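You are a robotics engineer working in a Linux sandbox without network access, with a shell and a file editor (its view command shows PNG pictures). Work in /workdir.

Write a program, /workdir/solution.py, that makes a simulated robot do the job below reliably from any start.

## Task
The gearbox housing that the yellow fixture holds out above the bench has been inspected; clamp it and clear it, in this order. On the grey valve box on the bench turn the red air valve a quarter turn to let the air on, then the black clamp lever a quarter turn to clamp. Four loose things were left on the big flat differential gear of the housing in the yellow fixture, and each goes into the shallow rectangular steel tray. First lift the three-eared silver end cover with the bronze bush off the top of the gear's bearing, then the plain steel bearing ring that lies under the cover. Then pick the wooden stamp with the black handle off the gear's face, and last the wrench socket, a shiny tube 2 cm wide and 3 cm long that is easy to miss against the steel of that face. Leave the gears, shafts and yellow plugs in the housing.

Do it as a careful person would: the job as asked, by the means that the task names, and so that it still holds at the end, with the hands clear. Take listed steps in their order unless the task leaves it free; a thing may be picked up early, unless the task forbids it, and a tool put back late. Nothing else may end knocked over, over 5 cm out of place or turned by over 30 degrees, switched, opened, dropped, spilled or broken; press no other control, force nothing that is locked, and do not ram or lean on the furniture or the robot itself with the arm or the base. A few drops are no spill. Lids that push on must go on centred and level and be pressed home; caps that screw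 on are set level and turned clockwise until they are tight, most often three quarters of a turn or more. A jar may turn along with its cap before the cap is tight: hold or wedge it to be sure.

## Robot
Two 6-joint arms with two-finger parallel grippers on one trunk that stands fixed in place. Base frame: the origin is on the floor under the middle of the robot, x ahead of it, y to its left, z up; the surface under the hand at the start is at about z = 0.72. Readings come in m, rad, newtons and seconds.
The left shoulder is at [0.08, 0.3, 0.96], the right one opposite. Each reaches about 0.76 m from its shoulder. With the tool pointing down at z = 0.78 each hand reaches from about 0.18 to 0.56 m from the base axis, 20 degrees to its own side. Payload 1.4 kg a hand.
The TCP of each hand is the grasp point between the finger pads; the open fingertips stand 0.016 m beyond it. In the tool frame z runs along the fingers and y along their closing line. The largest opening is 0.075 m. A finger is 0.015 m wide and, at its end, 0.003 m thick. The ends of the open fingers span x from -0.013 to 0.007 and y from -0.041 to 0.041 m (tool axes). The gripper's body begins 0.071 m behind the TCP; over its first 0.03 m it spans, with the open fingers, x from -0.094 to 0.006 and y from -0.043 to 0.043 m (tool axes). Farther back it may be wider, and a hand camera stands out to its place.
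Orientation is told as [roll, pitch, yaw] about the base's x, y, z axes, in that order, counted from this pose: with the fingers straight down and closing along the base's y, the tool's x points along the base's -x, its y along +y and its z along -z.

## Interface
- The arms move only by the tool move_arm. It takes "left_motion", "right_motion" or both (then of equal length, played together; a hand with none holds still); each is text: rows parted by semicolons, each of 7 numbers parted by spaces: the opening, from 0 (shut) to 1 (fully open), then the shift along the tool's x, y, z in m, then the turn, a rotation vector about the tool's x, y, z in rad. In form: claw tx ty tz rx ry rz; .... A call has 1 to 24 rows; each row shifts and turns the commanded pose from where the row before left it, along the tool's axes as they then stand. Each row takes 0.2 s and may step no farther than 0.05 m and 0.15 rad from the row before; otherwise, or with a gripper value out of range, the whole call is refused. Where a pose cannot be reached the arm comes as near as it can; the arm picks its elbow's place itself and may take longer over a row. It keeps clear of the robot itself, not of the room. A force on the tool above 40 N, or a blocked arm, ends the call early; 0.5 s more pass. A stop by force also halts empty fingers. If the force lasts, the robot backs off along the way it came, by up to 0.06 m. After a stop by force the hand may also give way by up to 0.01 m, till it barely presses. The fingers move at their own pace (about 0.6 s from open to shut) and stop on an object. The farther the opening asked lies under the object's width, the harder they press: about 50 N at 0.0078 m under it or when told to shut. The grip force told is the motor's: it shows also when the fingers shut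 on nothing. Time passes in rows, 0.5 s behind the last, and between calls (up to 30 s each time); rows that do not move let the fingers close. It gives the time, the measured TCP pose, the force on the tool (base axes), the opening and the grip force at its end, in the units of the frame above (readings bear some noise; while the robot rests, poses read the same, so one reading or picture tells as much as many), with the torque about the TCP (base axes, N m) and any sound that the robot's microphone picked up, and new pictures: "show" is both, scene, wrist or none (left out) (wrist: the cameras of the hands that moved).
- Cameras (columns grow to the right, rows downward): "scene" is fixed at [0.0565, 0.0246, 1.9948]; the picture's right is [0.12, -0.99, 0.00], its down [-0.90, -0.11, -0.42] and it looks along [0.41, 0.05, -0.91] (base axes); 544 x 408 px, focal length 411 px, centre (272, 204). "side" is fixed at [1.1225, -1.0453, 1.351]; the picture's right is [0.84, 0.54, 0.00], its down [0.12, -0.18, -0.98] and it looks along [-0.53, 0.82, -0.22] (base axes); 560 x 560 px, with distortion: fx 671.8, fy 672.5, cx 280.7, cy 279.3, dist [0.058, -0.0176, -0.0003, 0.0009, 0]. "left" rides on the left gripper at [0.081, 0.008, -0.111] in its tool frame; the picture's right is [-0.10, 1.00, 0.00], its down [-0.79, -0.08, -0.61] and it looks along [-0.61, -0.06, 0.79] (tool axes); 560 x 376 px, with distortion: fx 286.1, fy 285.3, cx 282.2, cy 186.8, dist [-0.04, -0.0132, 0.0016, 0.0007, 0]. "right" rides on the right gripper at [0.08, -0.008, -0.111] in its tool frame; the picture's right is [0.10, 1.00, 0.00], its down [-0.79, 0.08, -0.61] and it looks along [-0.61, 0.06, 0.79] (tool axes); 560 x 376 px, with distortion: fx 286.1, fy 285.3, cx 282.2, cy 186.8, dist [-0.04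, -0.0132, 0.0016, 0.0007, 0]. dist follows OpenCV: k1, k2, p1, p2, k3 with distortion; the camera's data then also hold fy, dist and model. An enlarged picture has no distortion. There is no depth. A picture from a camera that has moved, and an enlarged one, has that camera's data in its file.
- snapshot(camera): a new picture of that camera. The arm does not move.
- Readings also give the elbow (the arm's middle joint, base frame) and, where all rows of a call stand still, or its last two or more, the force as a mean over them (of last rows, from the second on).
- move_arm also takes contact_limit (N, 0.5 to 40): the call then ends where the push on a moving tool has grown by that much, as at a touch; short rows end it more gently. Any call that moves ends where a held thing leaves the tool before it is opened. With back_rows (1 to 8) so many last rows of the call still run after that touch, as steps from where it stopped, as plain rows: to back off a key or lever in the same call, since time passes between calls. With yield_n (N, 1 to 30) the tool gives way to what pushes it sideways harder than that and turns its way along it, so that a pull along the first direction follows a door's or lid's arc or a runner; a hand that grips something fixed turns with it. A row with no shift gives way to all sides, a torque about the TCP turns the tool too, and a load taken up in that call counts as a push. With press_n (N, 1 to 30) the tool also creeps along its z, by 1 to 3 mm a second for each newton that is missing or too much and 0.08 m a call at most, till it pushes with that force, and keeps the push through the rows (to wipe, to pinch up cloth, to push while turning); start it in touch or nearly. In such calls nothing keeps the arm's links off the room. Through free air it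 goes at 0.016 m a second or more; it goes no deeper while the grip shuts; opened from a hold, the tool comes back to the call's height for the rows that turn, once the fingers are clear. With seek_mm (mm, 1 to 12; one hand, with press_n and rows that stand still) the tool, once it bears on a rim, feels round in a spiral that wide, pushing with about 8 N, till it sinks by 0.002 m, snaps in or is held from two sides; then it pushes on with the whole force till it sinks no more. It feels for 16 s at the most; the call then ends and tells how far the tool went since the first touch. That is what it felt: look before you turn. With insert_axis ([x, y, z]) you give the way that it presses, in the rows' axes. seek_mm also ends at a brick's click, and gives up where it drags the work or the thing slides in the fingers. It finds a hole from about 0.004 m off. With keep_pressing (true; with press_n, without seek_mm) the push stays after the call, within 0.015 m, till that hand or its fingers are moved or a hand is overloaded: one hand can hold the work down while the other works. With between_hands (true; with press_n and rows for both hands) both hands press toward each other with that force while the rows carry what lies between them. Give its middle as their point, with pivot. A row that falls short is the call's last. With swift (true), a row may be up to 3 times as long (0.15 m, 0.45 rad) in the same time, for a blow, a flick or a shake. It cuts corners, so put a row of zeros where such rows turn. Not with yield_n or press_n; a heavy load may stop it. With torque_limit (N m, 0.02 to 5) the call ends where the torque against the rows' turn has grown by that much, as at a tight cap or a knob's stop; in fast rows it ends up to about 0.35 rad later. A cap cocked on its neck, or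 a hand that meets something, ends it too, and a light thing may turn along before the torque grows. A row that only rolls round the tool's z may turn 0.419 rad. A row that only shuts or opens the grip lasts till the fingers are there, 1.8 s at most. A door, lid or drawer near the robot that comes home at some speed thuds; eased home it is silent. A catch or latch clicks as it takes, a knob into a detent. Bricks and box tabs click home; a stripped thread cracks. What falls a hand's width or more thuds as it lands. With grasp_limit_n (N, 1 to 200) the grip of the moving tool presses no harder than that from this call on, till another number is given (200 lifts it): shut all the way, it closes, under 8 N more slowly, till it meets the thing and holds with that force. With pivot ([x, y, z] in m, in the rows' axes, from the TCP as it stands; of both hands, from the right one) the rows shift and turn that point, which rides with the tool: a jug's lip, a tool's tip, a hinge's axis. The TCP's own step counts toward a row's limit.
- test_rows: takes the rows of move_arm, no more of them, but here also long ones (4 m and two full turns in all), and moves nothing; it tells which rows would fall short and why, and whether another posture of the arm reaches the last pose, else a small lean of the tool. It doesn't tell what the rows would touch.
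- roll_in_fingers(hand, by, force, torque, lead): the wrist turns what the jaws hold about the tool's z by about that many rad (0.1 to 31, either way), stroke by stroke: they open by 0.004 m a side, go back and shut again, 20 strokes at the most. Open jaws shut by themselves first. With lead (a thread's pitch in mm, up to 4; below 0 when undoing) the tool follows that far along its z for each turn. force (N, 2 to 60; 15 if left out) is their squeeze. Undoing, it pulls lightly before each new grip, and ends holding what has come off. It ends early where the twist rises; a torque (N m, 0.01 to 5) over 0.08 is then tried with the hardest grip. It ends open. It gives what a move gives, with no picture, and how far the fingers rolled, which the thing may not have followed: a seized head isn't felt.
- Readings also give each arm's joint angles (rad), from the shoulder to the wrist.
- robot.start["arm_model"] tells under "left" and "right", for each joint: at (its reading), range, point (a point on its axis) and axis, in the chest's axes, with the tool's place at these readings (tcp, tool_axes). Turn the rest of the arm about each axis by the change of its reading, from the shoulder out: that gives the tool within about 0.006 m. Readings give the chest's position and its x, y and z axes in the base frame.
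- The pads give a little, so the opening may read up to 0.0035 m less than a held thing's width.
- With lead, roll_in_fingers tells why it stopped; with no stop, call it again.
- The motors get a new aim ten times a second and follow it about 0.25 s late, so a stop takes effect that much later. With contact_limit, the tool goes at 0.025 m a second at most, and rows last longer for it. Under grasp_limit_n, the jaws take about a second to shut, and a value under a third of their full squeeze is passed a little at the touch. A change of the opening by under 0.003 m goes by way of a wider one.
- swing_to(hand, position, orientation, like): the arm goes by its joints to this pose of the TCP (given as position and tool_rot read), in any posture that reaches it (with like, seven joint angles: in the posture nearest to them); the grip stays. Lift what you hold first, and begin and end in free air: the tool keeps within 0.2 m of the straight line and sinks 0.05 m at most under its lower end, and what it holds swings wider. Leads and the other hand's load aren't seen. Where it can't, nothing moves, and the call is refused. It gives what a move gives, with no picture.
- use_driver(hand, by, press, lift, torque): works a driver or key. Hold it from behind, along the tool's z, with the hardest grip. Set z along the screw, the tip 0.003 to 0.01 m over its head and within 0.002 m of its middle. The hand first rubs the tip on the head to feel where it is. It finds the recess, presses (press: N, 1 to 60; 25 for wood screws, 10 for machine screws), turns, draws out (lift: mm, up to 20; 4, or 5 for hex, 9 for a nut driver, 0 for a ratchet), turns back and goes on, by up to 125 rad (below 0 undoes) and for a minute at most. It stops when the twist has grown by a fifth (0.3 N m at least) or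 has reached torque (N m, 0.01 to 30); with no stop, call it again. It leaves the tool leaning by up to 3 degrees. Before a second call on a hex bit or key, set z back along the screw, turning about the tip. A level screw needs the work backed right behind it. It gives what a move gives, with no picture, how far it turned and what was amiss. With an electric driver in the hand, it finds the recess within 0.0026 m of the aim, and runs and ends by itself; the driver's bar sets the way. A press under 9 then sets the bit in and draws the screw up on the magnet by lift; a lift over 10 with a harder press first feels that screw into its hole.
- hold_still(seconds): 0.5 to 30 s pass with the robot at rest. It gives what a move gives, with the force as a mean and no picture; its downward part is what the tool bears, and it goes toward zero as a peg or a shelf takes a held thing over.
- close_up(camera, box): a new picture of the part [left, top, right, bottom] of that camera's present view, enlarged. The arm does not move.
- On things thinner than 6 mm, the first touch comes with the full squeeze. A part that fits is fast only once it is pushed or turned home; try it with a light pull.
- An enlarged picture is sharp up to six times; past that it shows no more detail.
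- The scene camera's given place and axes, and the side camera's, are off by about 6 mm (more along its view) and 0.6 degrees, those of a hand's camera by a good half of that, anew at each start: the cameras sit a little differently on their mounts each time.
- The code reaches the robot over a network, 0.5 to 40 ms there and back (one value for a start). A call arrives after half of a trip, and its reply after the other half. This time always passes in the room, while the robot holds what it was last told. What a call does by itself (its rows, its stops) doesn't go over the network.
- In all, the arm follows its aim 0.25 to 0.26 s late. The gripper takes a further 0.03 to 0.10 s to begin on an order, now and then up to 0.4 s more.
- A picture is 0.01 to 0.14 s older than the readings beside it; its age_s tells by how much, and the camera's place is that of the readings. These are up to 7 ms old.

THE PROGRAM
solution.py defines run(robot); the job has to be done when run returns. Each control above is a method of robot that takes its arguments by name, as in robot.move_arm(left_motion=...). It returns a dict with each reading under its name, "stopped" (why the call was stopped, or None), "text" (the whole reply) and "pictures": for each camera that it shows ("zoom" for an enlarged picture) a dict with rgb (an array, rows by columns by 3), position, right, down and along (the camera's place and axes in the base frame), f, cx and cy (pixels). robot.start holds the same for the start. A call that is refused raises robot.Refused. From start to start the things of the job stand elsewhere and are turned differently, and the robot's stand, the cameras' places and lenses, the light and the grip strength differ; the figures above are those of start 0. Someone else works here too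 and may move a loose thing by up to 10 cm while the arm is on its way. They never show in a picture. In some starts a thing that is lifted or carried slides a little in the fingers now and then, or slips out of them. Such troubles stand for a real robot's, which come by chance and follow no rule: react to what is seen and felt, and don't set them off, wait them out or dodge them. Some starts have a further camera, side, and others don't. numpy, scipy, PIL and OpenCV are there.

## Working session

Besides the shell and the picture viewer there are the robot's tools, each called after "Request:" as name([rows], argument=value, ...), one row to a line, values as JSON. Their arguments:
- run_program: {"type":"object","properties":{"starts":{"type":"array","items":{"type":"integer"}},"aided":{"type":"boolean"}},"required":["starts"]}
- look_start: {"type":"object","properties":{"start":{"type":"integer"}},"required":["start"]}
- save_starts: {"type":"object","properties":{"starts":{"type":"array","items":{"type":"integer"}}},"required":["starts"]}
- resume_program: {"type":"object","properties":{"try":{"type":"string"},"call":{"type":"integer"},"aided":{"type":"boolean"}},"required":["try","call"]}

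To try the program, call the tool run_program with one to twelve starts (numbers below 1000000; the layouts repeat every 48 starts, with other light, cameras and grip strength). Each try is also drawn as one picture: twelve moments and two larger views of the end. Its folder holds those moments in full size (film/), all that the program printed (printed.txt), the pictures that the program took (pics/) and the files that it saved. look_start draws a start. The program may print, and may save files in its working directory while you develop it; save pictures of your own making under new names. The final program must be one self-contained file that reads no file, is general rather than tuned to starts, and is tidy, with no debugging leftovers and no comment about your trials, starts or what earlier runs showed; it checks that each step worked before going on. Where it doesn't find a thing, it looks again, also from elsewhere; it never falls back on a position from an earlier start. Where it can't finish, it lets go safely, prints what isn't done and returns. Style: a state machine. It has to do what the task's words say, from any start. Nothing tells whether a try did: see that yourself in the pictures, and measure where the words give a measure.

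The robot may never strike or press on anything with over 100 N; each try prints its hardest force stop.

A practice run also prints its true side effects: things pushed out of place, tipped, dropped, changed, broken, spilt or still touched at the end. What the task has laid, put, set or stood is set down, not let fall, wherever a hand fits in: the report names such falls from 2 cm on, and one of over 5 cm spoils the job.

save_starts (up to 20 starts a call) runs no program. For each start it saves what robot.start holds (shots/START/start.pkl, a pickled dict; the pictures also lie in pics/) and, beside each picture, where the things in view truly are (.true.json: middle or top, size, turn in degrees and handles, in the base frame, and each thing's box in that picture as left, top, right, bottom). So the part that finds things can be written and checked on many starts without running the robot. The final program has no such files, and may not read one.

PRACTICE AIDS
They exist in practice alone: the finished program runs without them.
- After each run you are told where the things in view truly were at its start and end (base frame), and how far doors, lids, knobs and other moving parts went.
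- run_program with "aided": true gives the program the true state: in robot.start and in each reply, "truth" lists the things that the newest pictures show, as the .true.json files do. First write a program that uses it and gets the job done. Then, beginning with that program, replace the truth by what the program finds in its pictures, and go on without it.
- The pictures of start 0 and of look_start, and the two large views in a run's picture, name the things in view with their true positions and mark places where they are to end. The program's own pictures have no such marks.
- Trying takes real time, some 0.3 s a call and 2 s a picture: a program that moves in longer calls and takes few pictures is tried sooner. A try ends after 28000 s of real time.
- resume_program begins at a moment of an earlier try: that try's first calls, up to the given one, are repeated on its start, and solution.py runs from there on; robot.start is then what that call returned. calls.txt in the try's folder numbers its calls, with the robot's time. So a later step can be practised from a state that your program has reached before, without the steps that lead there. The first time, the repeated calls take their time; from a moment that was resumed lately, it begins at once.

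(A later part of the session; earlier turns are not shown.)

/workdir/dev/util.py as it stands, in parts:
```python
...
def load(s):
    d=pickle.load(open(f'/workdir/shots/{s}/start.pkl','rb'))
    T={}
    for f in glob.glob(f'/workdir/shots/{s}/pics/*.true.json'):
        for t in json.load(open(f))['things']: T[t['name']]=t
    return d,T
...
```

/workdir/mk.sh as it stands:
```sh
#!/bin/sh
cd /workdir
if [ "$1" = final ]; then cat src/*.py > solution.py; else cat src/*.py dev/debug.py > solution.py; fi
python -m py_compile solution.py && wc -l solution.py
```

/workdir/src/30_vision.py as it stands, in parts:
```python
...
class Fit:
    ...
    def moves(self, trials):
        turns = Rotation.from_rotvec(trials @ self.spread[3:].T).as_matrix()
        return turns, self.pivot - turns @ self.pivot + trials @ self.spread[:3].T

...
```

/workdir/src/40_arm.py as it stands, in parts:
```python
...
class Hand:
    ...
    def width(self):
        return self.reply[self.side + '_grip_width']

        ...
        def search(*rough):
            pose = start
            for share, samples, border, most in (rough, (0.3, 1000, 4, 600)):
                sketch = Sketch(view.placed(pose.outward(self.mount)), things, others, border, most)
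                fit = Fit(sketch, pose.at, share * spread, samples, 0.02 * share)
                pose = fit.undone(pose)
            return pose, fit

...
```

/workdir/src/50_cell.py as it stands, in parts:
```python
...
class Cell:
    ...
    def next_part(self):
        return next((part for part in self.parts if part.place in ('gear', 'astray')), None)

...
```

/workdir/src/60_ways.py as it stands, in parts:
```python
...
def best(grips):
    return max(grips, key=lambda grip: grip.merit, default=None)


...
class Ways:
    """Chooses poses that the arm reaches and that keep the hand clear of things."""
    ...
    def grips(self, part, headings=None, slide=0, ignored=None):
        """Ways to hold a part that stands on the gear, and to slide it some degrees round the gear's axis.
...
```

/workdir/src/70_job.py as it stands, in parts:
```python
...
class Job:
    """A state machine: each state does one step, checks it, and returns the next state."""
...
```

View /tmp/v/a.png

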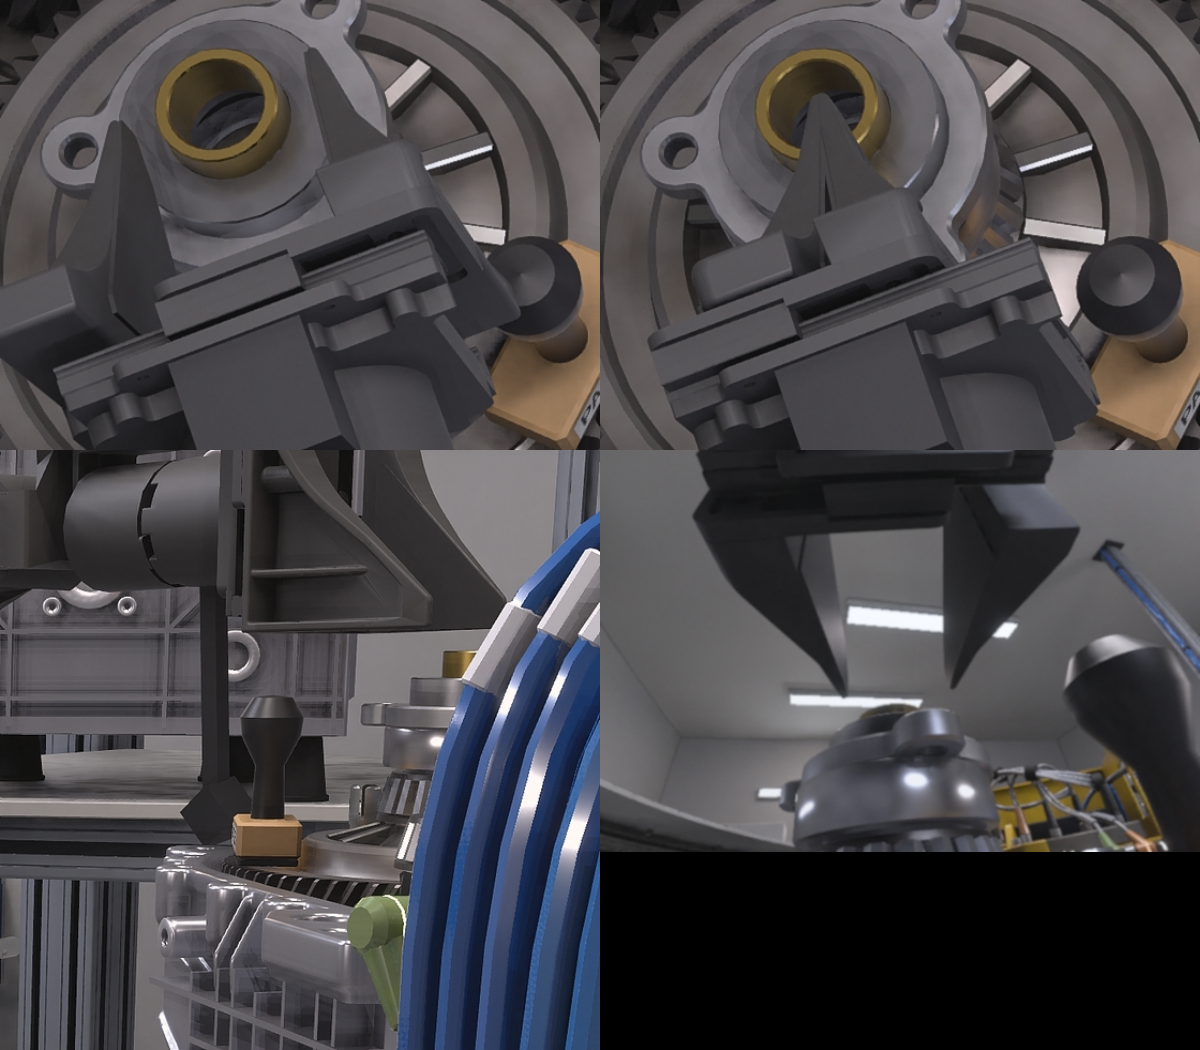

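```bash
cd /workdir; cat > dev/st3.py <<'E'
import re,glob,sys,numpy as np
num=lambda s:np.array([float(x) for x in re.findall(r'-?\d+\.?\d*',s)])
part=sys.argv[1]
for d in sorted(sum((glob.glob('runs/'+p+'_*') for p in sys.argv[2:]),[])):
    try: L=open(d+'/log.txt').read().split('\n'); M=open(d+'/moves.txt').read().split('\n')
    except: continue
    for k in [i for i,l in enumerate(L) if 'STATE lift '+part in l][:1]:
        t0=float(L[k][1:6]); e=next(l for l in L[k+1:] if 'STATE' in l); t1=float(e[1:6])
        out=[];p0=None
        for m in M:
            if m and t0<=float(m[1:6])<=t1:
                b=re.findall(r'\[([^\]]*)\]',m)
                c,rc,an,F,T,q=[num(x) for x in b[1:7]]
                if p0 is None: p0=c+rc; out.append('x%.0f'%p0[0])
                d_=c+rc-p0
                out.append('%.0f,%.0f/%+.0f e%.2f%s'%(np.hypot(*d_[:2]),d_[2],rc[2],q[3],' B'+re.search(r'row (\d+)',m)[1]+'/'+m.split('] ')[1].split()[1] if 'blocked' in m else ''))
        print(d[5:],' | '.join(out))
E
python dev/st3.py "end cover" 056 058 060; echo; python dev/st3.py "bearing ring" 056 060; python - <<'E'
import json,glob,numpy as np
for s in range(48):
    f=glob.glob('shots/%d/pics/*scene*.true.json'%s)
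    if not f: continue
    T=json.load(open(f[0])); T=T if isinstance(T,list) else T.get('things',T)
    g=lambda n:next((t for t in T if t['name']==n),None)
    r,c,st,so=g('bearing outer ring'),g('bearing end cover'),g('inspection stamp'),g('socket')
    if not r: continue
    R=np.array(r['centre']); sh=np.array([.08,.3*np.sign(R[1])]); D=np.linalg.norm(R[:2]-sh)
    if D>0.57:
        rel=lambda t:((np.array(t['centre'])-R)[:2]*1000).round() if t else None
        print(s,R[:2],'D%.0f'%(D*1000),'h%.0f'%np.degrees(np.arctan2(*(R[:2]-sh)[::-1])),c.get('yaw'),rel(c),rel(st),rel(so))
E
```

```text
056_start3009 x692 | 0,0/+9 e0.56 | 3,2/-16 e0.50 | 5,4/-40 e0.42 | 5,31/-36 e0.50 | 229,28/-28 e1.43
056_start3026 x666 | 0,0/+8 e0.63 | 1,3/-10 e0.46 | 9,7/-24 e0.45 | 5,17/-28 e0.48 | 230,27/-22 e1.50
056_start3038 x676 | 0,0/+6 e0.65 | 5,4/-12 e0.46 | 4,16/-19 e0.35 | 229,25/-18 e1.52
056_start3039 x668 | 0,0/+9 e0.54 | 3,2/-10 e0.48 | 4,3/-29 e0.49 | 8,27/-24 e0.47 | 232,26/-21 e1.48
056_start3043 x648 | 0,0/+6 e0.64 | 6,3/-12 e0.48 | 7,16/-18 e0.40 | 227,23/-18 e1.49
056_start52 x688 | 0,0/+12 e0.61 | 2,-16/-28 e0.43 | 7,23/-28 e0.37 | 225,0/+0 e1.52 B14/14
056_start68 x676 | 0,0/+5 e0.59 | 4,2/-14 e0.46 | 3,3/-32 e0.46 | 7,26/-27 e0.45 | 229,34/-17 e1.49
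056_start93 x675 | 0,0/+7 e0.58 | 4,2/-15 e0.52 | 5,10/-29 e0.46 | 6,23/-29 e0.47 | 227,34/-19 e1.45
058_start0 x616 | 0,0/+6 e0.71 | 7,2/-12 e0.51 | 6,11/-22 e0.48 | 6,18/-24 e0.47 | 221,26/-19 e1.45
058_start11 x627 | 0,0/+5 e0.73 | 7,3/-14 e0.47 | 6,16/-20 e0.40 | 230,24/-18 e1.47
058_start13 x624 | 0,0/+6 e0.62 | 10,2/-9 e0.52 | 3,2/-24 e0.53 | 8,20/-21 e0.47 | 236,17/-20 e1.49
058_start17 x636 | 0,0/+3 e0.74 | 7,4/-15 e0.50 | 4,8/-30 e0.48 | 4,21/-31 e0.54 | 233,36/-19 e1.52
058_start3043 x647 | 0,0/+5 e0.70 | 8,3/-14 e0.52 | 1,6/-30 e0.49 | 6,22/-29 e0.46 | 233,33/-20 e1.51
058_start5 x633 | 0,0/+6 e0.76 | 7,4/-13 e0.56 | 6,17/-18 e0.47 | 229,27/-16 e1.49
058_start7 x628 | 0,0/+4 e0.78 | 6,3/-15 e0.58 | 5,14/-23 e0.52 | 231,27/-19 e1.47
058_start9 x633 | 0,0/+3 e0.71 | 6,2/-17 e0.55 | 6,15/-24 e0.49 | 234,30/-18 e1.48
060_start19 x650 | 0,0/+5 e0.68 | 7,6/-10 e0.45 | 5,10/-21 e0.43 | 6,17/-25 e0.42 | 229,28/-19 e1.49
060_start22 x667 | 0,0/+9 e0.68 | 5,6/-6 e0.50 | 3,5/-22 e0.50 | 5,12/-31 e0.51 | 233,31/-20 e1.48
060_start3009 x692 | 0,0/+15 e0.55 | 1,-4/-11 e0.47 | 9,2/-32 e0.43 | 6,24/-30 e0.45 | 225,0/+0 e1.48 B14/14
060_start3026 x666 | 0,0/+8 e0.64 | 4,3/-10 e0.50 | 5,9/-22 e0.46 | 3,15/-28 e0.49 | 232,27/-22 e1.52
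060_start4015 x674 | 0,0/+8 e0.68 | 7,3/-10 e0.49 | 4,6/-26 e0.47 | 4,17/-31 e0.49 | 232,36/-18 e1.46
060_start52 x684 | 0,0/+17 e0.56 | 5,-2/-8 e0.43 | 8,6/-24 e0.43 | 3,10/-37 e0.34 | 223,5/+0 e1.51 B14/14
060_start8 x562 | 0,0/+4 e0.88 | 7,3/-15 e0.71 | 6,15/-22 e0.66 | 239,18/-17 e1.34

056_start3009 x696 | 0,0/-4 e0.64 | 1,3/-26 e0.56 | 2,3/+0 e0.56
056_start3026 x663 | 0,0/-8 e0.66 | 2,22/-8 e0.44 | 225,69/-9 e1.50
056_start3038 x669 | 0,0/-5 e0.57 | 3,19/-8 e0.47 | 223,68/-8 e1.53
056_start3039 x666 | 0,0/+8 e0.62 | 1,22/+8 e0.40 | 223,56/-7 e1.52
056_start3043 x646 | 0,0/+7 e0.66 | 6,9/-6 e0.49 | 2,6/-22 e0.47 | 6,21/-23 e0.52 | 84,79/+0 e0.68
056_start52 x688 | 0,0/-8 e0.67 | 4,-4/-35 e0.35 | 9,40/-17 e0.51 | 222,50/-24 e1.40
056_start68 x676 | 0,0/+5 e0.54 | 5,8/-8 e0.36 | 3,13/-16 e0.36 | 227,70/-7 e1.42
056_start93 x682 | 0,0/+4 e0.74 | 7,6/-12 e0.53 | 6,14/-20 e0.51 | 225,76/-8 e1.42
060_start19 x646 | 0,0/+4 e0.59 | 7,10/-6 e0.44 | 5,9/-18 e0.47 | 6,17/-21 e0.47 | 226,65/-12 e1.28
060_start22 x667 | 0,0/-0 e0.72 | 7,8/-14 e0.54 | 7,20/-15 e0.49 | 221,62/-10 e1.40
060_start3009 x695 | 0,0/-3 e0.51 | 3,-11/-37 e0.37 | 8,36/-24 e0.43 | 226,53/+0 e1.41 B14/14
060_start3026 x668 | 0,0/-2 e0.61 | 6,11/-12 e0.52 | 5,16/-18 e0.53 | 227,70/-9 e1.37
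060_start4015 x671 | 0,0/+4 e0.69 | 8,9/-8 e0.47 | 4,12/-18 e0.48 | 4,17/-23 e0.49 | 227,74/-8 e1.40
060_start8 x566 | 0,0/+1 e0.84 | 9,12/-8 e0.62 | 229,58/-3 e1.11
2 [0.677 0.249] D599 h-5 -90.0 [ 3. -3.] [-69. -41.] [-62.  41.]
4 [0.677 0.299] D597 h-0 -90.0 [ 3. -3.] [-69. -41.] [-62.  41.]
14 [0.677 0.249] D599 h-5 -90.0 [ 3. -3.] [-69. -41.] [-62.  41.]
15 [0.677 0.299] D597 h-0 -90.0 [ 3. -3.] [-69. -41.] [-62.  41.]
16 [0.677 0.299] D597 h-0 -90.0 [ 3. -3.] [-69. -41.] [-62.  41.]
19 [ 0.654 -0.303] D574 h-0 -135.0 [ 1. -4.] [-77.  21.] [-14.  73.]
20 [0.677 0.299] D597 h-0 -90.0 [ 3. -3.] [-69. -41.] [-62.  41.]
21 [0.677 0.249] D599 h-5 -90.0 [ 3. -3.] [-69. -41.] [-62.  41.]
22 [0.677 0.249] D599 h-5 -90.0 [ 3. -3.] [-69. -41.] [-62.  41.]
25 [0.677 0.249] D599 h-5 -90.0 [ 3. -3.] [-69. -41.] [-62.  41.]
31 [0.677 0.249] D599 h-5 -90.0 [ 3. -3.] [-69. -41.] [-62.  41.]
33 [0.677 0.249] D599 h-5 -90.0 [ 3. -3.] [-69. -41.] [-62.  41.]
42 [0.677 0.249] D599 h-5 -90.0 [ 3. -3.] [-69. -41.] [-62.  41.]
45 [0.677 0.299] D597 h-0 -90.0 [ 3. -3.] [-69. -41.] [-62.  41.]
```

```bash
cd /workdir; for d in runs/056_* runs/060_*; do echo -n "${d#runs/} "; grep -B1 "STATE close_in bearing ring" $d/log.txt | grep plan_grip | sed 's/.*plan_grip//; s/\[[^]]*\] heading/h/; s/q \[[^,]*, [^,]*, \([^,]*\),.*/e\1/; s/bearing //' | tr '\n' '|'; echo; done; cat dev/hook2.py; cat dev/ed.py; cat dev/p1.py | head -40
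cat > dev/hook3.py <<'E'

import random, os
_B = random.Random(os.urandom(4)).choice((-0.001, -0.004, -0.007))
HOLDS = ((_B, 0.005),)
_sv = Job.survey
def _s2(self):
    _sv(self); self.turned = 2; print('beyond', _B); return self.leave_levers
_s2.__name__ = 'survey'; Job.survey = _s2
_sh = Job.shut
def _sh2(self, arrived):
    self.grip = self.grip._replace(widths=(0.015, 0.075)); _sh(self, True); print('width', self.hand.width())
Job.shut = _sh2
_pg = Ways.plan_grip
Ways.plan_grip = lambda self, part: best(self.grips(part))
_rs = Job.resume
def _r2(self):
    return None if self.cell.next_part() is self.cell.stamp else _rs(self)
_r2.__name__ = 'resume'; Job.resume = _r2
Job.recover = lambda self: None
E
./mk.sh; cat dev/hook3.py >> solution.py
```

```text
056_start3009  stamp slide 24 h -18 dip 12 merit 25.0 room 16.8 gap 39.4 e1.01| ring slide 0 h -14 dip 8 merit 19.2 room 7.7 gap 4.3 e0.66| ring slide 0 h -15 dip 8 merit 14.1 room 5.6 gap 5.2 e0.62|
056_start3026  ring slide 0 h -44 dip 4 merit 19.5 room 7.0 gap 3.8 e0.67|
056_start3038  ring slide 0 h -44 dip 4 merit 19.3 room 6.4 gap 4.8 e0.59|
056_start3039  ring slide 0 h -43 dip 3 merit 17.3 room 6.7 gap 2.6 e0.62|
056_start3043  ring slide 0 h -7 dip 18 merit 15.2 room 0.4 gap 3.7 e0.67|
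056_start52  stamp slide 24 h -7 dip 12 merit 25.3 room 19.6 gap 43.2 e1.08| stamp slide 24 h -10 dip 12 merit 25.2 room 22.7 gap 43.2 e1.07| ring slide 0 h -15 dip 6 merit 17.1 room 6.4 gap 6.0 e0.64| ring slide 0 h -15 dip 6 merit 12.4 room 6.4 gap 6.0 e0.68|
056_start68  stamp slide 24 h -8 dip 16 merit 25.9 room 19.8 gap 43.2 e1.04| ring slide 0 h -15 dip 12 merit 21.6 room 7.7 gap 5.3 e0.56|
056_start93  stamp slide 24 h -8 dip 14 merit 25.6 room 18.8 gap 43.2 e1.06| ring slide 0 h -13 dip 10 merit 22.0 room 7.3 gap 3.6 e0.74|
060_start19  ring slide 0 h -5 dip 18 merit 13.7 room 0.2 gap 5.7 e0.64|
060_start22  stamp slide 32 h -18 dip 12 merit 25.0 room 17.2 gap 34.8 e1.16| ring slide 0 h -14 dip 12 merit 17.9 room 7.7 gap 4.9 e0.72|
060_start3009  stamp slide 24 h -19 dip 12 merit 24.9 room 16.4 gap 33.9 e0.99| ring slide 0 h -14 dip 8 merit 9.0 room 8.3 gap 1.5 e0.52|
060_start3026  stamp slide 32 h -21 dip 14 merit 25.2 room 15.1 gap 33.3 e1.12| ring slide 0 h -14 dip 14 merit 18.7 room 8.2 gap 3.3 e0.61|
060_start4015  stamp slide 32 h -22 dip 14 merit 25.1 room 15.3 gap 32.9 e1.1| ring slide 0 h -13 dip 12 merit 18.7 room 8.0 gap 2.8 e0.71|
060_start4017 
060_start52  stamp slide 24 h -13 dip 14 merit 25.4 room 17.5 gap 42.0 e1.0|
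060_start8  ring slide 0 h 12 dip 26 merit 26.1 room 7.6 gap 18.3 e0.84|


# ================================================================ drop test over the gear
_rng = np.random.default_rng(int(_time.time() * 1000) % 100000)
_dropped = set()
_which = 'bearing ring'
_survey = Job.survey
def _sv(self):
    _survey(self); self.turned = 2
    return self.leave_levers
_sv.__name__ = 'survey'; Job.survey = _sv
_lift = Job.lift
def _lf(self):
    part = self.grip.part
    if self.hand.site != 'gear' or _dropped or part.name != _which: return _lift(self)
    _dropped.add(part.name)
    hand, start = self.hand, self.hand.pose()
    hand.laden, part.place = True, 'astray'
    for _ in range(3):
        if hand.pose().at[2] < start.at[2] + 0.012:
            hand.creep(start.moved(0.007, 0.022), lead=0.045)
    k = _rng.uniform(0.25, 0.7)
    hand.travel(start.moved(0.007 + 0.053 * k, 0.022 + 0.028 * k))
    _log('DROP', part.name, hand.pose().at * 1000); print('DROP', part.name, round(7 + 53 * k))
    hand.open_to(part.opening); hand.claw = 0
    raise Trouble('dropped')
_lf.__name__ = 'lift'; Job.lift = _lf
_resume = Job.resume
def _rs(self):
    if _dropped and [p for p in self.cell.parts if p.name == _which][0].place == 'tray':
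        print('RECOVERED'); return self.withdraw
    return _resume(self)
_rs.__name__ = 'resume'; Job.resume = _rs
def sub(f,a,b):
    f='/workdir/src/'+{'g':'10_geometry.py','s':'20_shapes.py','v':'30_vision.py','a':'40_arm.py','j':'70_job.py','c':'50_cell.py','w':'60_ways.py'}.get(f,f)
    s=open(f).read(); assert s.count(a)==1,(f,a,s.count(a)); open(f,'w').write(s.replace(a,b))
def between(f,a,z,b):
    f='/workdir/src/'+{'g':'10_geometry.py','s':'20_shapes.py','v':'30_vision.py','a':'40_arm.py','j':'70_job.py','c':'50_cell.py','w':'60_ways.py'}.get(f,f)
    s=open(f).read(); assert s.count(a)==1,(f,a,s.count(a)); i=s.index(a); k=s.index(z,i+1); open(f,'w').write(s[:i]+b+s[k:])
g,s,v,a,j,c,w='gsvajcw'
from lib import *
class R: pass
def setup(st):
    S,T=load(st); r=R(); r.start=S
    Hand.find_mount=lambda self,view: self.reading().inward(Pose(view.eye,view.axes))
    hands=[Hand(r,'left'),Hand(r,'right')]; cell=Cell(r,hands); th=truth_things(T)
    cell.box=th['box']; cell.levers=[th['red'],th['black']]; cell.gear=th['gear']; cell.tray=th['tray']
    for n in ('cover','ring','stamp','socket'): getattr(cell,n).thing=th[n]
    hand=min(hands,key=lambda h:np.linalg.norm(h.chain.shoulder-cell.gear.at)); hand.site='gear'
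    return cell,hand,Ways(cell,hand)
def desc(g,cell,hand):
    if g.pose is None: return 'none'
    h,d,_=angles_of(g.pose.axes); return 'h%+4.0f d%2.0f m%5.1f'%(h-hand.heading_to(g.part.thing.at),d,g.merit*1000)
if __name__=='__main__':
  import sys
  for st in range(int(sys.argv[1]),48,2):
    cell,hand,w=setup(st); t=time.time()
    out=[desc(w.plan_grip(cell.cover),cell,hand)]; cell.cover.place='tray'
    out+=[desc(w.plan_grip(cell.ring),cell,hand),desc(w.plan_grip(cell.ring,cell.stamp),cell,hand),desc(w.plan_grip(cell.stamp),cell,hand)]
    d=cell.gear.at-hand.chain.shoulder
    print('%2d'%st,hand.side[0],'dist %.0f'%(1000*np.hypot(*d[:2])),'stamp at %+4.0f'%wrap(bearing(cell.stamp.thing.at-cell.gear.at)-bearing(-d)),' | '.join(out),'%.0fs'%(time.time()-t),flush=True)
1854 solution.py
```

Request:
run_program(starts=[0,5,7,9,11,13], aided=true)

```text
start 0: the program ran to its end; ended at 45 s after 33 calls; force stops 0; side effects: none; picture: runs/062_start0/film.png
truly, at the start (base frame, m): red air valve middle [0.58, -0.146, 0.794], turned to 0.0 degrees (shut 0.0, open 90.0); black clamp lever middle [0.596, -0.255, 0.794], turned to 90.0 degrees (shut 0.0, open 90.0); bearing end cover middle [0.63, 0.246, 1.227], turned -90.0 degrees; steel drip tray middle [0.365, -0.03, 0.732], turned -38.0 degrees; bearing outer ring middle [0.627, 0.249, 1.209], turned -90.0 degrees; inspection stamp middle [0.558, 0.208, 1.195], turned -59.0 degrees; socket middle [0.565, 0.29, 1.175], turned -90.0 degrees; taper roller bearing middle [0.56, 0.31, 0.735], turned -90.0 degrees; taper roller bearing middle [0.56, 0.23, 0.735], turned -60.0 degrees; taper roller bearing middle [0.56, 0.15, 0.735], turned -30.0 degrees; blue parts tray middle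 [0.61, 0.19, 0.729], turned -90.0 degrees; plugs drawer middle [0.386, -0.07, 0.597], slid to 0.0 (shut 0.0, open 0.36); taper roller bearing middle [0.56, 0.07, 0.735], turned 0.0 degrees; bolts drawer middle [0.386, -0.57, 0.597], slid to 0.0 (shut 0.0, open 0.36); differential gear middle [0.627, 0.249, 1.111], turned -39.0 degrees; gauge plunger middle [0.64, -0.63, 0.801], slid to -0.0 (shut 0.0, open 0.037)
truly, at the end (base frame, m): red air valve middle [0.58, -0.146, 0.794], turned to 0.0 degrees (shut 0.0, open 90.0); black clamp lever middle [0.596, -0.255, 0.794], turned to 90.0 degrees (shut 0.0, open 90.0); bearing end cover middle [0.644, 0.245, 1.227], turned -112.0 degrees; steel drip tray middle [0.365, -0.03, 0.732], turned -38.0 degrees; bearing outer ring middle [0.63, 0.25, 1.209], turned -96.0 degrees; inspection stamp middle [0.558, 0.208, 1.195], turned -59.0 degrees; socket middle [0.565, 0.29, 1.175], turned -90.0 degrees; bronze bush middle [0.644, 0.245, 1.238], slid to 0.0 (shut 0.0, open 0.011); differential gear middle [0.627, 0.249, 1.111], turned -39.0 degrees; short-pinion output shaft middle [0.682, 0.135, 1.082], turned -22.0 degrees; wide-gear output shaft middle [0.758, 0.261, 1.079], turned -5.0 degrees; gearbox housing middle [0.706, 0.218, 1.061], turned -39.0 degrees; yellow dust plug middle [0.743, 0.053, 1.151], turned -66.0 degrees; input shaft middle [0.786, 0.173, 1.125], turned 12.0 degrees; yellow dust plug middle [0.857, 0.227, 1.151], turned -66.0 degrees; yellow clamp jaw middle [0.904, 0.12, 1.191], slid to 0.0007 (shut -0.003, open 0.04)
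truly, parts that move: red air valve turns from 0 (shut) to 90 (open) degrees: 0 at the start, 0 to 0 on the way, 0 at the end; black clamp lever turns from 0 (shut) to 90 (open) degrees: 90 at the start, 90 to 90 on the way, 90 at the end; plugs drawer slides from 0 (shut) to 360 (open) mm: 0 at the start, 0 to 0 on the way, 0 at the end; bolts drawer slides from 0 (shut) to 360 (open) mm: 0 at the start, 0 to 0 on the way, 0 at the end; gauge plunger slides from 0 (shut) to 37 (open) mm: -0 at the start, -0 to -0 on the way, -0 at the end; gauge lifting lever turns from 0 (shut) to 60 (open) degrees: -0 at the start, -0 to -0 on the way, -0 at the end; bronze bush slides from 0 (shut) to 11 (open) mm: 0 at the start, 0 to 0 on the way, 0 at the end; yellow clamp jaw slides from -3 (shut) to 40 (open) mm: 0.7 at the start, 0.7 to 0.7 on the way, 0.7 at the end
beyond -0.007
Setback: the fingers did not get the end cover.
Not done: the end cover, the bearing ring, the stamp, the socket.
[ 45.0] END real 45

start 5: the program ran to its end; ended at 136 s after 91 calls; force stops 0; side effects: none; picture: runs/062_start5/film.png
truly, at the start (base frame, m): red air valve middle [0.58, -0.146, 0.794], turned to 0.0 degrees (shut 0.0, open 90.0); black clamp lever middle [0.596, -0.255, 0.794], turned to 90.0 degrees (shut 0.0, open 90.0); bearing end cover middle [0.63, 0.246, 1.227], turned -90.0 degrees; steel drip tray middle [0.379, -0.176, 0.732], turned -131.0 degrees; bearing outer ring middle [0.627, 0.249, 1.209], turned -90.0 degrees; inspection stamp middle [0.558, 0.208, 1.195], turned -59.0 degrees; socket middle [0.565, 0.29, 1.175], turned -90.0 degrees; taper roller bearing middle [0.56, 0.31, 0.735], turned -90.0 degrees; taper roller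 bearing middle [0.56, 0.23, 0.735], turned -60.0 degrees; taper roller bearing middle [0.56, 0.15, 0.735], turned -30.0 degrees; blue parts tray middle [0.61, 0.19, 0.729], turned -90.0 degrees; plugs drawer middle [0.386, -0.07, 0.597], slid to 0.0 (shut 0.0, open 0.36); taper roller bearing middle [0.56, 0.07, 0.735], turned 0.0 degrees; bolts drawer middle [0.386, -0.57, 0.597], slid to 0.0 (shut 0.0, open 0.36); differential gear middle [0.627, 0.249, 1.111], turned -39.0 degrees; gauge plunger middle [0.64, -0.63, 0.801], slid to -0.0 (shut 0.0, open 0.037)
truly, at the end (base frame, m): red air valve middle [0.58, -0.146, 0.794], turned to 0.0 degrees (shut 0.0, open 90.0); black clamp lever middle [0.596, -0.255, 0.794], turned to 90.0 degrees (shut 0.0, open 90.0); bearing end cover middle [0.384, -0.205, 0.734], turned -129.0 degrees; steel drip tray middle [0.379, -0.176, 0.732], turned -131.0 degrees; bearing outer ring middle [0.356, -0.121, 0.732], turned -101.0 degrees; inspection stamp middle [0.558, 0.208, 1.195], turned -59.0 degrees; socket middle [0.565, 0.29, 1.175], turned -90.0 degrees; bronze bush middle [0.384, -0.205, 0.745], slid to 0.0 (shut 0.0, open 0.011); plugs drawer middle [0.386, -0.07, 0.597], slid to 0.0 (shut 0.0, open 0.36); taper roller bearing middle [0.56, 0.07, 0.735], turned 0.0 degrees; bolts drawer middle [0.386, -0.57, 0.597], slid to 0.0 (shut 0.0, open 0.36); taper roller bearing middle [0.56, 0.15, 0.735], turned -30.0 degrees; gauge lifting lever middle [0.645, -0.674, 0.858], turned to -0.0 degrees (shut 0.0, open 60.0); gauge plunger middle [0.64, -0.63, 0.801], slid to -0.0 (shut 0.0, open 0.037)
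truly, parts that move: red air valve turns from 0 (shut) to 90 (open) degrees: 0 at the start, 0 to 0 on the way, 0 at the end; black clamp lever turns from 0 (shut) to 90 (open) degrees: 90 at the start, 90 to 90 on the way, 90 at the end; plugs drawer slides from 0 (shut) to 360 (open) mm: 0 at the start, 0 to 0 on the way, 0 at the end; bolts drawer slides from 0 (shut) to 360 (open) mm: 0 at the start, 0 to 0 on the way, 0 at the end; gauge plunger slides from 0 (shut) to 37 (open) mm: -0 at the start, -0 to -0 on the way, -0 at the end; gauge lifting lever turns from 0 (shut) to 60 (open) degrees: -0 at the start, -0 to -0 on the way, -0 at the end; bronze bush slides from 0 (shut) to 11 (open) mm: 0 at the start, 0 to 0 on the way, 0 at the end; yellow clamp jaw slides from -3 (shut) to 40 (open) mm: 0.7 at the start, 0.7 to 0.7 on the way, 0.7 at the end
beyond -0.001
width 0.0288
width 0.0678
Not done: the stamp, the socket.
[135.3] END real 137

start 7: the program ran to its end; ended at 48 s after 33 calls; force stops 0; side effects: end cover was dragged, not carried; picture: runs/062_start7/film.png
truly, at the start (base frame, m): red air valve middle [0.58, -0.046, 0.794], turned to 0.0 degrees (shut 0.0, open 90.0); black clamp lever middle [0.596, -0.155, 0.794], turned to 90.0 degrees (shut 0.0, open 90.0); bearing end cover middle [0.63, 0.346, 1.227], turned -90.0 degrees; steel drip tray middle [0.338, -0.014, 0.732], turned -109.0 degrees; bearing outer ring middle [0.627, 0.349, 1.209], turned -90.0 degrees; inspection stamp middle [0.558, 0.308, 1.195], turned -59.0 degrees; socket middle [0.565, 0.39, 1.175], turned -90.0 degrees; taper roller bearing middle [0.56, 0.33, 0.735], turned -60.0 degrees; taper roller bearing middle [0.56, 0.25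, 0.735], turned -30.0 degrees; taper roller bearing middle [0.56, 0.41, 0.735], turned -90.0 degrees; taper roller bearing middle [0.56, 0.17, 0.735], turned 0.0 degrees; gauge power key middle [0.628, -0.53, 0.855], slid to -0.0 (shut 0.0, open 0.002); bolts drawer middle [0.386, -0.47, 0.597], slid to 0.0 (shut 0.0, open 0.36); blue parts tray middle [0.61, 0.29, 0.729], turned -90.0 degrees; gauge plunger middle [0.64, -0.53, 0.801], slid to -0.0 (shut 0.0, open 0.037); gauge lifting lever middle [0.645, -0.574, 0.858], turned to -0.0 degrees (shut 0.0, open 60.0)
truly, at the end (base frame, m): red air valve middle [0.58, -0.046, 0.794], turned to 0.0 degrees (shut 0.0, open 90.0); black clamp lever middle [0.596, -0.155, 0.794], turned to 90.0 degrees (shut 0.0, open 90.0); bearing end cover middle [0.697, 0.362, 1.182], turned -106.0 degrees; steel drip tray middle [0.338, -0.014, 0.732], turned -109.0 degrees; bearing outer ring middle [0.624, 0.349, 1.209], turned -89.0 degrees; inspection stamp middle [0.558, 0.308, 1.195], turned -59.0 degrees; socket middle [0.565, 0.39, 1.175], turned -90.0 degrees; bronze bush middle [0.701, 0.363, 1.192], slid to 0.0 (shut 0.0, open 0.011); differential gear middle [0.627, 0.349, 1.111], turned -39.0 degrees; short-pinion output shaft middle [0.682, 0.235, 1.082], turned -22.0 degrees; wide-gear output shaft middle [0.758, 0.361, 1.079], turned -5.0 degrees; gearbox housing middle [0.706, 0.318, 1.061], turned -39.0 degrees; yellow dust plug middle [0.743, 0.153, 1.151], turned -66.0 degrees; input shaft middle [0.786, 0.273, 1.125], turned 12.0 degrees; yellow clamp jaw middle [0.904, 0.22, 1.191], slid to 0.0007 (shut -0.003, open 0.04); gauge power key middle [0.628, -0.53, 0.855], slid to -0.0 (shut 0.0, open 0.002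)
truly, parts that move: red air valve turns from 0 (shut) to 90 (open) degrees: 0 at the start, 0 to 0 on the way, 0 at the end; black clamp lever turns from 0 (shut) to 90 (open) degrees: 90 at the start, 90 to 90 on the way, 90 at the end; gauge power key slides from 0 (shut) to 2 (open) mm: -0 at the start, -0 to -0 on the way, -0 at the end; bolts drawer slides from 0 (shut) to 360 (open) mm: 0 at the start, 0 to 0 on the way, 0 at the end; gauge plunger slides from 0 (shut) to 37 (open) mm: -0 at the start, -0 to -0 on the way, -0 at the end; gauge lifting lever turns from 0 (shut) to 60 (open) degrees: -0 at the start, -0 to -0 on the way, -0 at the end; plugs drawer slides from 0 (shut) to 360 (open) mm: 0 at the start, 0 to 0 on the way, 0 at the end; bronze bush slides from 0 (shut) to 11 (open) mm: 0 at the start, 0 to 0 on the way, 0 at the end
beyond -0.007
Setback: the fingers did not get the end cover.
Not done: the end cover, the bearing ring, the stamp, the socket.
[ 47.6] END real 46

start 9: the program ran to its end; ended at 47 s after 34 calls; force stops 0; side effects: end cover was dragged, not carried; picture: runs/062_start9/film.png
truly, at the start (base frame, m): red air valve middle [0.58, -0.096, 0.794], turned to 0.0 degrees (shut 0.0, open 90.0); black clamp lever middle [0.596, -0.205, 0.794], turned to 90.0 degrees (shut 0.0, open 90.0); bearing end cover middle [0.63, 0.296, 1.227], turned -90.0 degrees; steel drip tray middle [0.362, -0.097, 0.732], turned -71.0 degrees; bearing outer ring middle [0.627, 0.299, 1.209], turned -90.0 degrees; inspection stamp middle [0.558, 0.258, 1.195], turned -59.0 degrees; socket middle [0.565, 0.34, 1.175], turned -90.0 degrees; taper roller bearing middle [0.56, 0.28, 0.735], turned -60.0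 degrees; taper roller bearing middle [0.56, 0.36, 0.735], turned -90.0 degrees; taper roller bearing middle [0.56, 0.2, 0.735], turned -30.0 degrees; taper roller bearing middle [0.56, 0.12, 0.735], turned 0.0 degrees; blue parts tray middle [0.61, 0.24, 0.729], turned -90.0 degrees; bolts drawer middle [0.386, -0.52, 0.597], slid to 0.0 (shut 0.0, open 0.36); gauge power key middle [0.628, -0.58, 0.855], slid to -0.0 (shut 0.0, open 0.002); gauge plunger middle [0.64, -0.58, 0.801], slid to -0.0 (shut 0.0, open 0.037); differential gear middle [0.627, 0.299, 1.111], turned -39.0 degrees
truly, at the end (base frame, m): red air valve middle [0.58, -0.096, 0.794], turned to 0.0 degrees (shut 0.0, open 90.0); black clamp lever middle [0.596, -0.205, 0.794], turned to 90.0 degrees (shut 0.0, open 90.0); bearing end cover middle [0.694, 0.317, 1.183], turned 170.0 degrees; steel drip tray middle [0.362, -0.097, 0.732], turned -71.0 degrees; bearing outer ring middle [0.622, 0.3, 1.209], turned -87.0 degrees; inspection stamp middle [0.558, 0.258, 1.195], turned -59.0 degrees; socket middle [0.565, 0.34, 1.175], turned -90.0 degrees; bronze bush middle [0.699, 0.319, 1.192], slid to 0.0 (shut 0.0, open 0.011); differential gear middle [0.627, 0.299, 1.111], turned -39.0 degrees; short-pinion output shaft middle [0.682, 0.185, 1.082], turned -22.0 degrees; wide-gear output shaft middle [0.758, 0.311, 1.079], turned -5.0 degrees; gearbox housing middle [0.706, 0.268, 1.061], turned -39.0 degrees; yellow dust plug middle [0.743, 0.103, 1.151], turned -66.0 degrees; input shaft middle [0.786, 0.223, 1.125], turned 12.0 degrees; yellow dust plug middle [0.857, 0.277, 1.151], turned -66.0 degrees; yellow clamp jaw middle [0.904, 0.17, 1.191], slid to 0.0007 (shut -0.003, open 0.04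)
truly, parts that move: red air valve turns from 0 (shut) to 90 (open) degrees: 0 at the start, 0 to 0 on the way, 0 at the end; black clamp lever turns from 0 (shut) to 90 (open) degrees: 90 at the start, 90 to 90 on the way, 90 at the end; bolts drawer slides from 0 (shut) to 360 (open) mm: 0 at the start, 0 to 0 on the way, 0 at the end; gauge power key slides from 0 (shut) to 2 (open) mm: -0 at the start, -0 to -0 on the way, -0 at the end; gauge plunger slides from 0 (shut) to 37 (open) mm: -0 at the start, -0 to -0 on the way, -0 at the end; gauge lifting lever turns from 0 (shut) to 60 (open) degrees: -0 at the start, -0 to -0 on the way, -0 at the end; bronze bush slides from 0 (shut) to 11 (open) mm: 0 at the start, 0 to 0 on the way, 0 at the end; plugs drawer slides from 0 (shut) to 360 (open) mm: 0 at the start, 0 to 0 on the way, 0 at the end
beyond -0.004
Setback: the fingers did not get the end cover.
Not done: the end cover, the bearing ring, the stamp, the socket.
[ 46.7] END real 44

start 11: the program ran to its end; ended at 47 s after 33 calls; force stops 0; side effects: none; picture: runs/062_start11/film.png
truly, at the start (base frame, m): red air valve middle [0.58, -0.096, 0.794], turned to 0.0 degrees (shut 0.0, open 90.0); black clamp lever middle [0.596, -0.205, 0.794], turned to 90.0 degrees (shut 0.0, open 90.0); bearing end cover middle [0.63, 0.296, 1.227], turned -90.0 degrees; steel drip tray middle [0.361, -0.131, 0.732], turned 41.0 degrees; bearing outer ring middle [0.627, 0.299, 1.209], turned -90.0 degrees; inspection stamp middle [0.558, 0.258, 1.195], turned -59.0 degrees; socket middle [0.565, 0.34, 1.175], turned -90.0 degrees; taper roller bearing middle [0.56, 0.28, 0.735], turned -60.0 degrees; taper roller bearing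 middle [0.56, 0.36, 0.735], turned -90.0 degrees; taper roller bearing middle [0.56, 0.2, 0.735], turned -30.0 degrees; taper roller bearing middle [0.56, 0.12, 0.735], turned 0.0 degrees; blue parts tray middle [0.61, 0.24, 0.729], turned -90.0 degrees; bolts drawer middle [0.386, -0.52, 0.597], slid to 0.0 (shut 0.0, open 0.36); gauge power key middle [0.628, -0.58, 0.855], slid to -0.0 (shut 0.0, open 0.002); gauge plunger middle [0.64, -0.58, 0.801], slid to -0.0 (shut 0.0, open 0.037); differential gear middle [0.627, 0.299, 1.111], turned -39.0 degrees
truly, at the end (base frame, m): red air valve middle [0.58, -0.096, 0.794], turned to 0.0 degrees (shut 0.0, open 90.0); black clamp lever middle [0.596, -0.205, 0.794], turned to 90.0 degrees (shut 0.0, open 90.0); bearing end cover middle [0.645, 0.299, 1.227], turned -121.0 degrees; steel drip tray middle [0.361, -0.131, 0.732], turned 41.0 degrees; bearing outer ring middle [0.627, 0.299, 1.209], turned -91.0 degrees; inspection stamp middle [0.558, 0.258, 1.195], turned -59.0 degrees; socket middle [0.565, 0.34, 1.175], turned -90.0 degrees; bronze bush middle [0.645, 0.299, 1.238], slid to 0.0 (shut 0.0, open 0.011); differential gear middle [0.627, 0.299, 1.111], turned -39.0 degrees; short-pinion output shaft middle [0.682, 0.185, 1.082], turned -22.0 degrees; wide-gear output shaft middle [0.758, 0.311, 1.079], turned -5.0 degrees; gearbox housing middle [0.706, 0.268, 1.061], turned -39.0 degrees; yellow dust plug middle [0.743, 0.103, 1.151], turned -66.0 degrees; input shaft middle [0.786, 0.223, 1.125], turned 12.0 degrees; yellow dust plug middle [0.857, 0.277, 1.151], turned -66.0 degrees; yellow clamp jaw middle [0.904, 0.17, 1.191], slid to 0.0007 (shut -0.003, open 0.04)
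truly, parts that move: red air valve turns from 0 (shut) to 90 (open) degrees: 0 at the start, 0 to 0 on the way, 0 at the end; black clamp lever turns from 0 (shut) to 90 (open) degrees: 90 at the start, 90 to 90 on the way, 90 at the end; bolts drawer slides from 0 (shut) to 360 (open) mm: 0 at the start, 0 to 0 on the way, 0 at the end; gauge power key slides from 0 (shut) to 2 (open) mm: -0 at the start, -0 to -0 on the way, -0 at the end; gauge plunger slides from 0 (shut) to 37 (open) mm: -0 at the start, -0 to -0 on the way, -0 at the end; gauge lifting lever turns from 0 (shut) to 60 (open) degrees: -0 at the start, -0 to -0 on the way, -0 at the end; bronze bush slides from 0 (shut) to 11 (open) mm: 0 at the start, 0 to 0 on the way, 0 at the end; plugs drawer slides from 0 (shut) to 360 (open) mm: 0 at the start, 0 to 0 on the way, 0 at the end
beyond -0.007
Setback: the fingers did not get the end cover.
Not done: the end cover, the bearing ring, the stamp, the socket.
[ 46.8] END real 44

start 13: the program ran to its end; ended at 44 s after 33 calls; force stops 0; side effects: end cover was dragged, not carried; picture: runs/062_start13/film.png
truly, at the start (base frame, m): red air valve middle [0.58, -0.096, 0.794], turned to 0.0 degrees (shut 0.0, open 90.0); black clamp lever middle [0.596, -0.205, 0.794], turned to 90.0 degrees (shut 0.0, open 90.0); bearing end cover middle [0.63, 0.296, 1.227], turned -90.0 degrees; steel drip tray middle [0.349, 0.079, 0.732], turned 150.0 degrees; bearing outer ring middle [0.627, 0.299, 1.209], turned -90.0 degrees; inspection stamp middle [0.558, 0.258, 1.195], turned -59.0 degrees; socket middle [0.565, 0.34, 1.175], turned -90.0 degrees; taper roller bearing middle [0.56, 0.28, 0.735], turned -60.0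 degrees; taper roller bearing middle [0.56, 0.36, 0.735], turned -90.0 degrees; taper roller bearing middle [0.56, 0.2, 0.735], turned -30.0 degrees; taper roller bearing middle [0.56, 0.12, 0.735], turned 0.0 degrees; blue parts tray middle [0.61, 0.24, 0.729], turned -90.0 degrees; bolts drawer middle [0.386, -0.52, 0.597], slid to 0.0 (shut 0.0, open 0.36); gauge power key middle [0.628, -0.58, 0.855], slid to -0.0 (shut 0.0, open 0.002); gauge plunger middle [0.64, -0.58, 0.801], slid to -0.0 (shut 0.0, open 0.037); differential gear middle [0.627, 0.299, 1.111], turned -39.0 degrees
truly, at the end (base frame, m): red air valve middle [0.58, -0.096, 0.794], turned to 0.0 degrees (shut 0.0, open 90.0); black clamp lever middle [0.596, -0.205, 0.794], turned to 90.0 degrees (shut 0.0, open 90.0); bearing end cover middle [0.7, 0.298, 1.185], turned -103.0 degrees; steel drip tray middle [0.349, 0.079, 0.732], turned 150.0 degrees; bearing outer ring middle [0.648, 0.297, 1.202], turned -92.0 degrees; inspection stamp middle [0.558, 0.258, 1.195], turned -59.0 degrees; socket middle [0.565, 0.34, 1.175], turned -90.0 degrees; bronze bush middle [0.706, 0.298, 1.194], slid to 0.0 (shut 0.0, open 0.011); differential gear middle [0.627, 0.299, 1.111], turned -39.0 degrees; short-pinion output shaft middle [0.682, 0.185, 1.082], turned -22.0 degrees; wide-gear output shaft middle [0.758, 0.311, 1.079], turned -5.0 degrees; gearbox housing middle [0.706, 0.268, 1.061], turned -39.0 degrees; yellow dust plug middle [0.743, 0.103, 1.151], turned -66.0 degrees; input shaft middle [0.786, 0.223, 1.125], turned 12.0 degrees; yellow dust plug middle [0.857, 0.277, 1.151], turned -66.0 degrees; yellow clamp jaw middle [0.904, 0.17, 1.191], slid to 0.0007 (shut -0.003, open 0.04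)
truly, parts that move: red air valve turns from 0 (shut) to 90 (open) degrees: 0 at the start, 0 to 0 on the way, 0 at the end; black clamp lever turns from 0 (shut) to 90 (open) degrees: 90 at the start, 90 to 90 on the way, 90 at the end; bolts drawer slides from 0 (shut) to 360 (open) mm: 0 at the start, 0 to 0 on the way, 0 at the end; gauge power key slides from 0 (shut) to 2 (open) mm: -0 at the start, -0 to -0 on the way, -0 at the end; gauge plunger slides from 0 (shut) to 37 (open) mm: -0 at the start, -0 to -0 on the way, -0 at the end; gauge lifting lever turns from 0 (shut) to 60 (open) degrees: -0 at the start, -0 to -0 on the way, -0 at the end; bronze bush slides from 0 (shut) to 11 (open) mm: 0 at the start, 0 to 0 on the way, 0 at the end; plugs drawer slides from 0 (shut) to 360 (open) mm: 0 at the start, 0 to 0 on the way, 0 at the end
beyond -0.004
Setback: the fingers did not get the end cover.
Not done: the end cover, the bearing ring, the stamp, the socket.
[ 44.4] END real 46
```

```bash
cd /workdir; for d in runs/062_*; do echo "${d#runs/} $(head -1 $d/printed.txt)"; grep -B1 "jaws 0.0" $d/log.txt | cut -c1-150; done; grep TRUTH runs/062_start5/log.txt | tail -n +8 | cut -c1-100
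```

```text
062_start0 beyond -0.007
[ 43.7]   aim [ 624.7  253.7 1251.7] from [-4.   0.8 -5.1] to [-3.   0.5 -0.6] dip 15.5 F [-0.5 -0.4 -0.5]
[ 45.0]   jaws 0.0 0.0 F [-4.7 -0.4 -4.9]
062_start11 beyond -0.007
[ 45.4]   aim [ 608.2  291.1 1251.7] from [-2.4 -0.6 -9.8] to [-0.3 -0.1 -0.4] dip 16.1 F [-9.   0.3 -9.1]
[ 46.8]   jaws 0.0 0.0 F [-2.5 -0.2 -2.7]
062_start13 beyond -0.004
[ 43.1]   aim [ 628.9  288.8 1251.7] from [-3.6  0.5 -6.2] to [-1.1  1.3  1.4] dip 16.1 F [-3.2 -0.1 -2.1]
[ 44.4]   jaws 0.0 0.0 F [1.1 0.2 1.3]
062_start5 beyond -0.001
[ 44.8]   aim [ 618.2  247.2 1251.2] from [-2.6  0.6 -2.8] to [-3.3 -0.1 -0.3] dip 13.2 F [ 0.9 -0.2  2.3]
[ 46.1]   jaws 0.0 0.0288 F [-4.2  0.3  0.8]
--
[103.1]   aim [ 617.5  256.3 1213.2] from [-3.4  0.7 -6.7] to [-2.3  0.3 -0.8] dip 13.5 F [2.7 0.6 2.8]
[104.4]   jaws 0.0 0.0678 F [-3.8 -0.1 -1.3]
062_start7 beyond -0.007
[ 46.0]   aim [ 603.4  352.3 1251.2] from [-2.3 -0.8 -5.4] to [-3.2  0.6 -0.4] dip 13.1 F [-7.5 -0.4 -6.8]
[ 47.6]   jaws 0.0 0.0 F [-5.3 -0.5 -3.6]
062_start9 beyond -0.004
[ 45.1]   aim [ 614.7  296.1 1251.2] from [-5.   0.  -5.3] to [-2.8  0.2  0.5] dip 13.5 F [2.1 0.2 1.7]
[ 46.7]   jaws 0.0 0.0001 F [ 2.5 -0.4  2.6]
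[ 52.4]     TRUTH bearing end cover [ 408.  270. 1252.] -90.0 tilt 0 [1.242, 1.262]
[ 62.8]     TRUTH bearing end cover [ 361. -149.  853.] -123.0 tilt 32 [0.817, 0.889]
[ 78.7]     TRUTH bearing end cover [ 384. -205.  734.] -129.0 tilt 0 [0.724, 0.744]
[110.8]     TRUTH bearing outer ring [ 408.  270. 1267.] -64.0 tilt 1 [1.258, 1.276]
[121.4]     TRUTH bearing outer ring [ 347. -106.  813.] -89.0 tilt 33 [0.781, 0.846]
[135.3]     TRUTH bearing outer ring [ 356. -121.  732.] -101.0 tilt 0 [0.724, 0.74]
```

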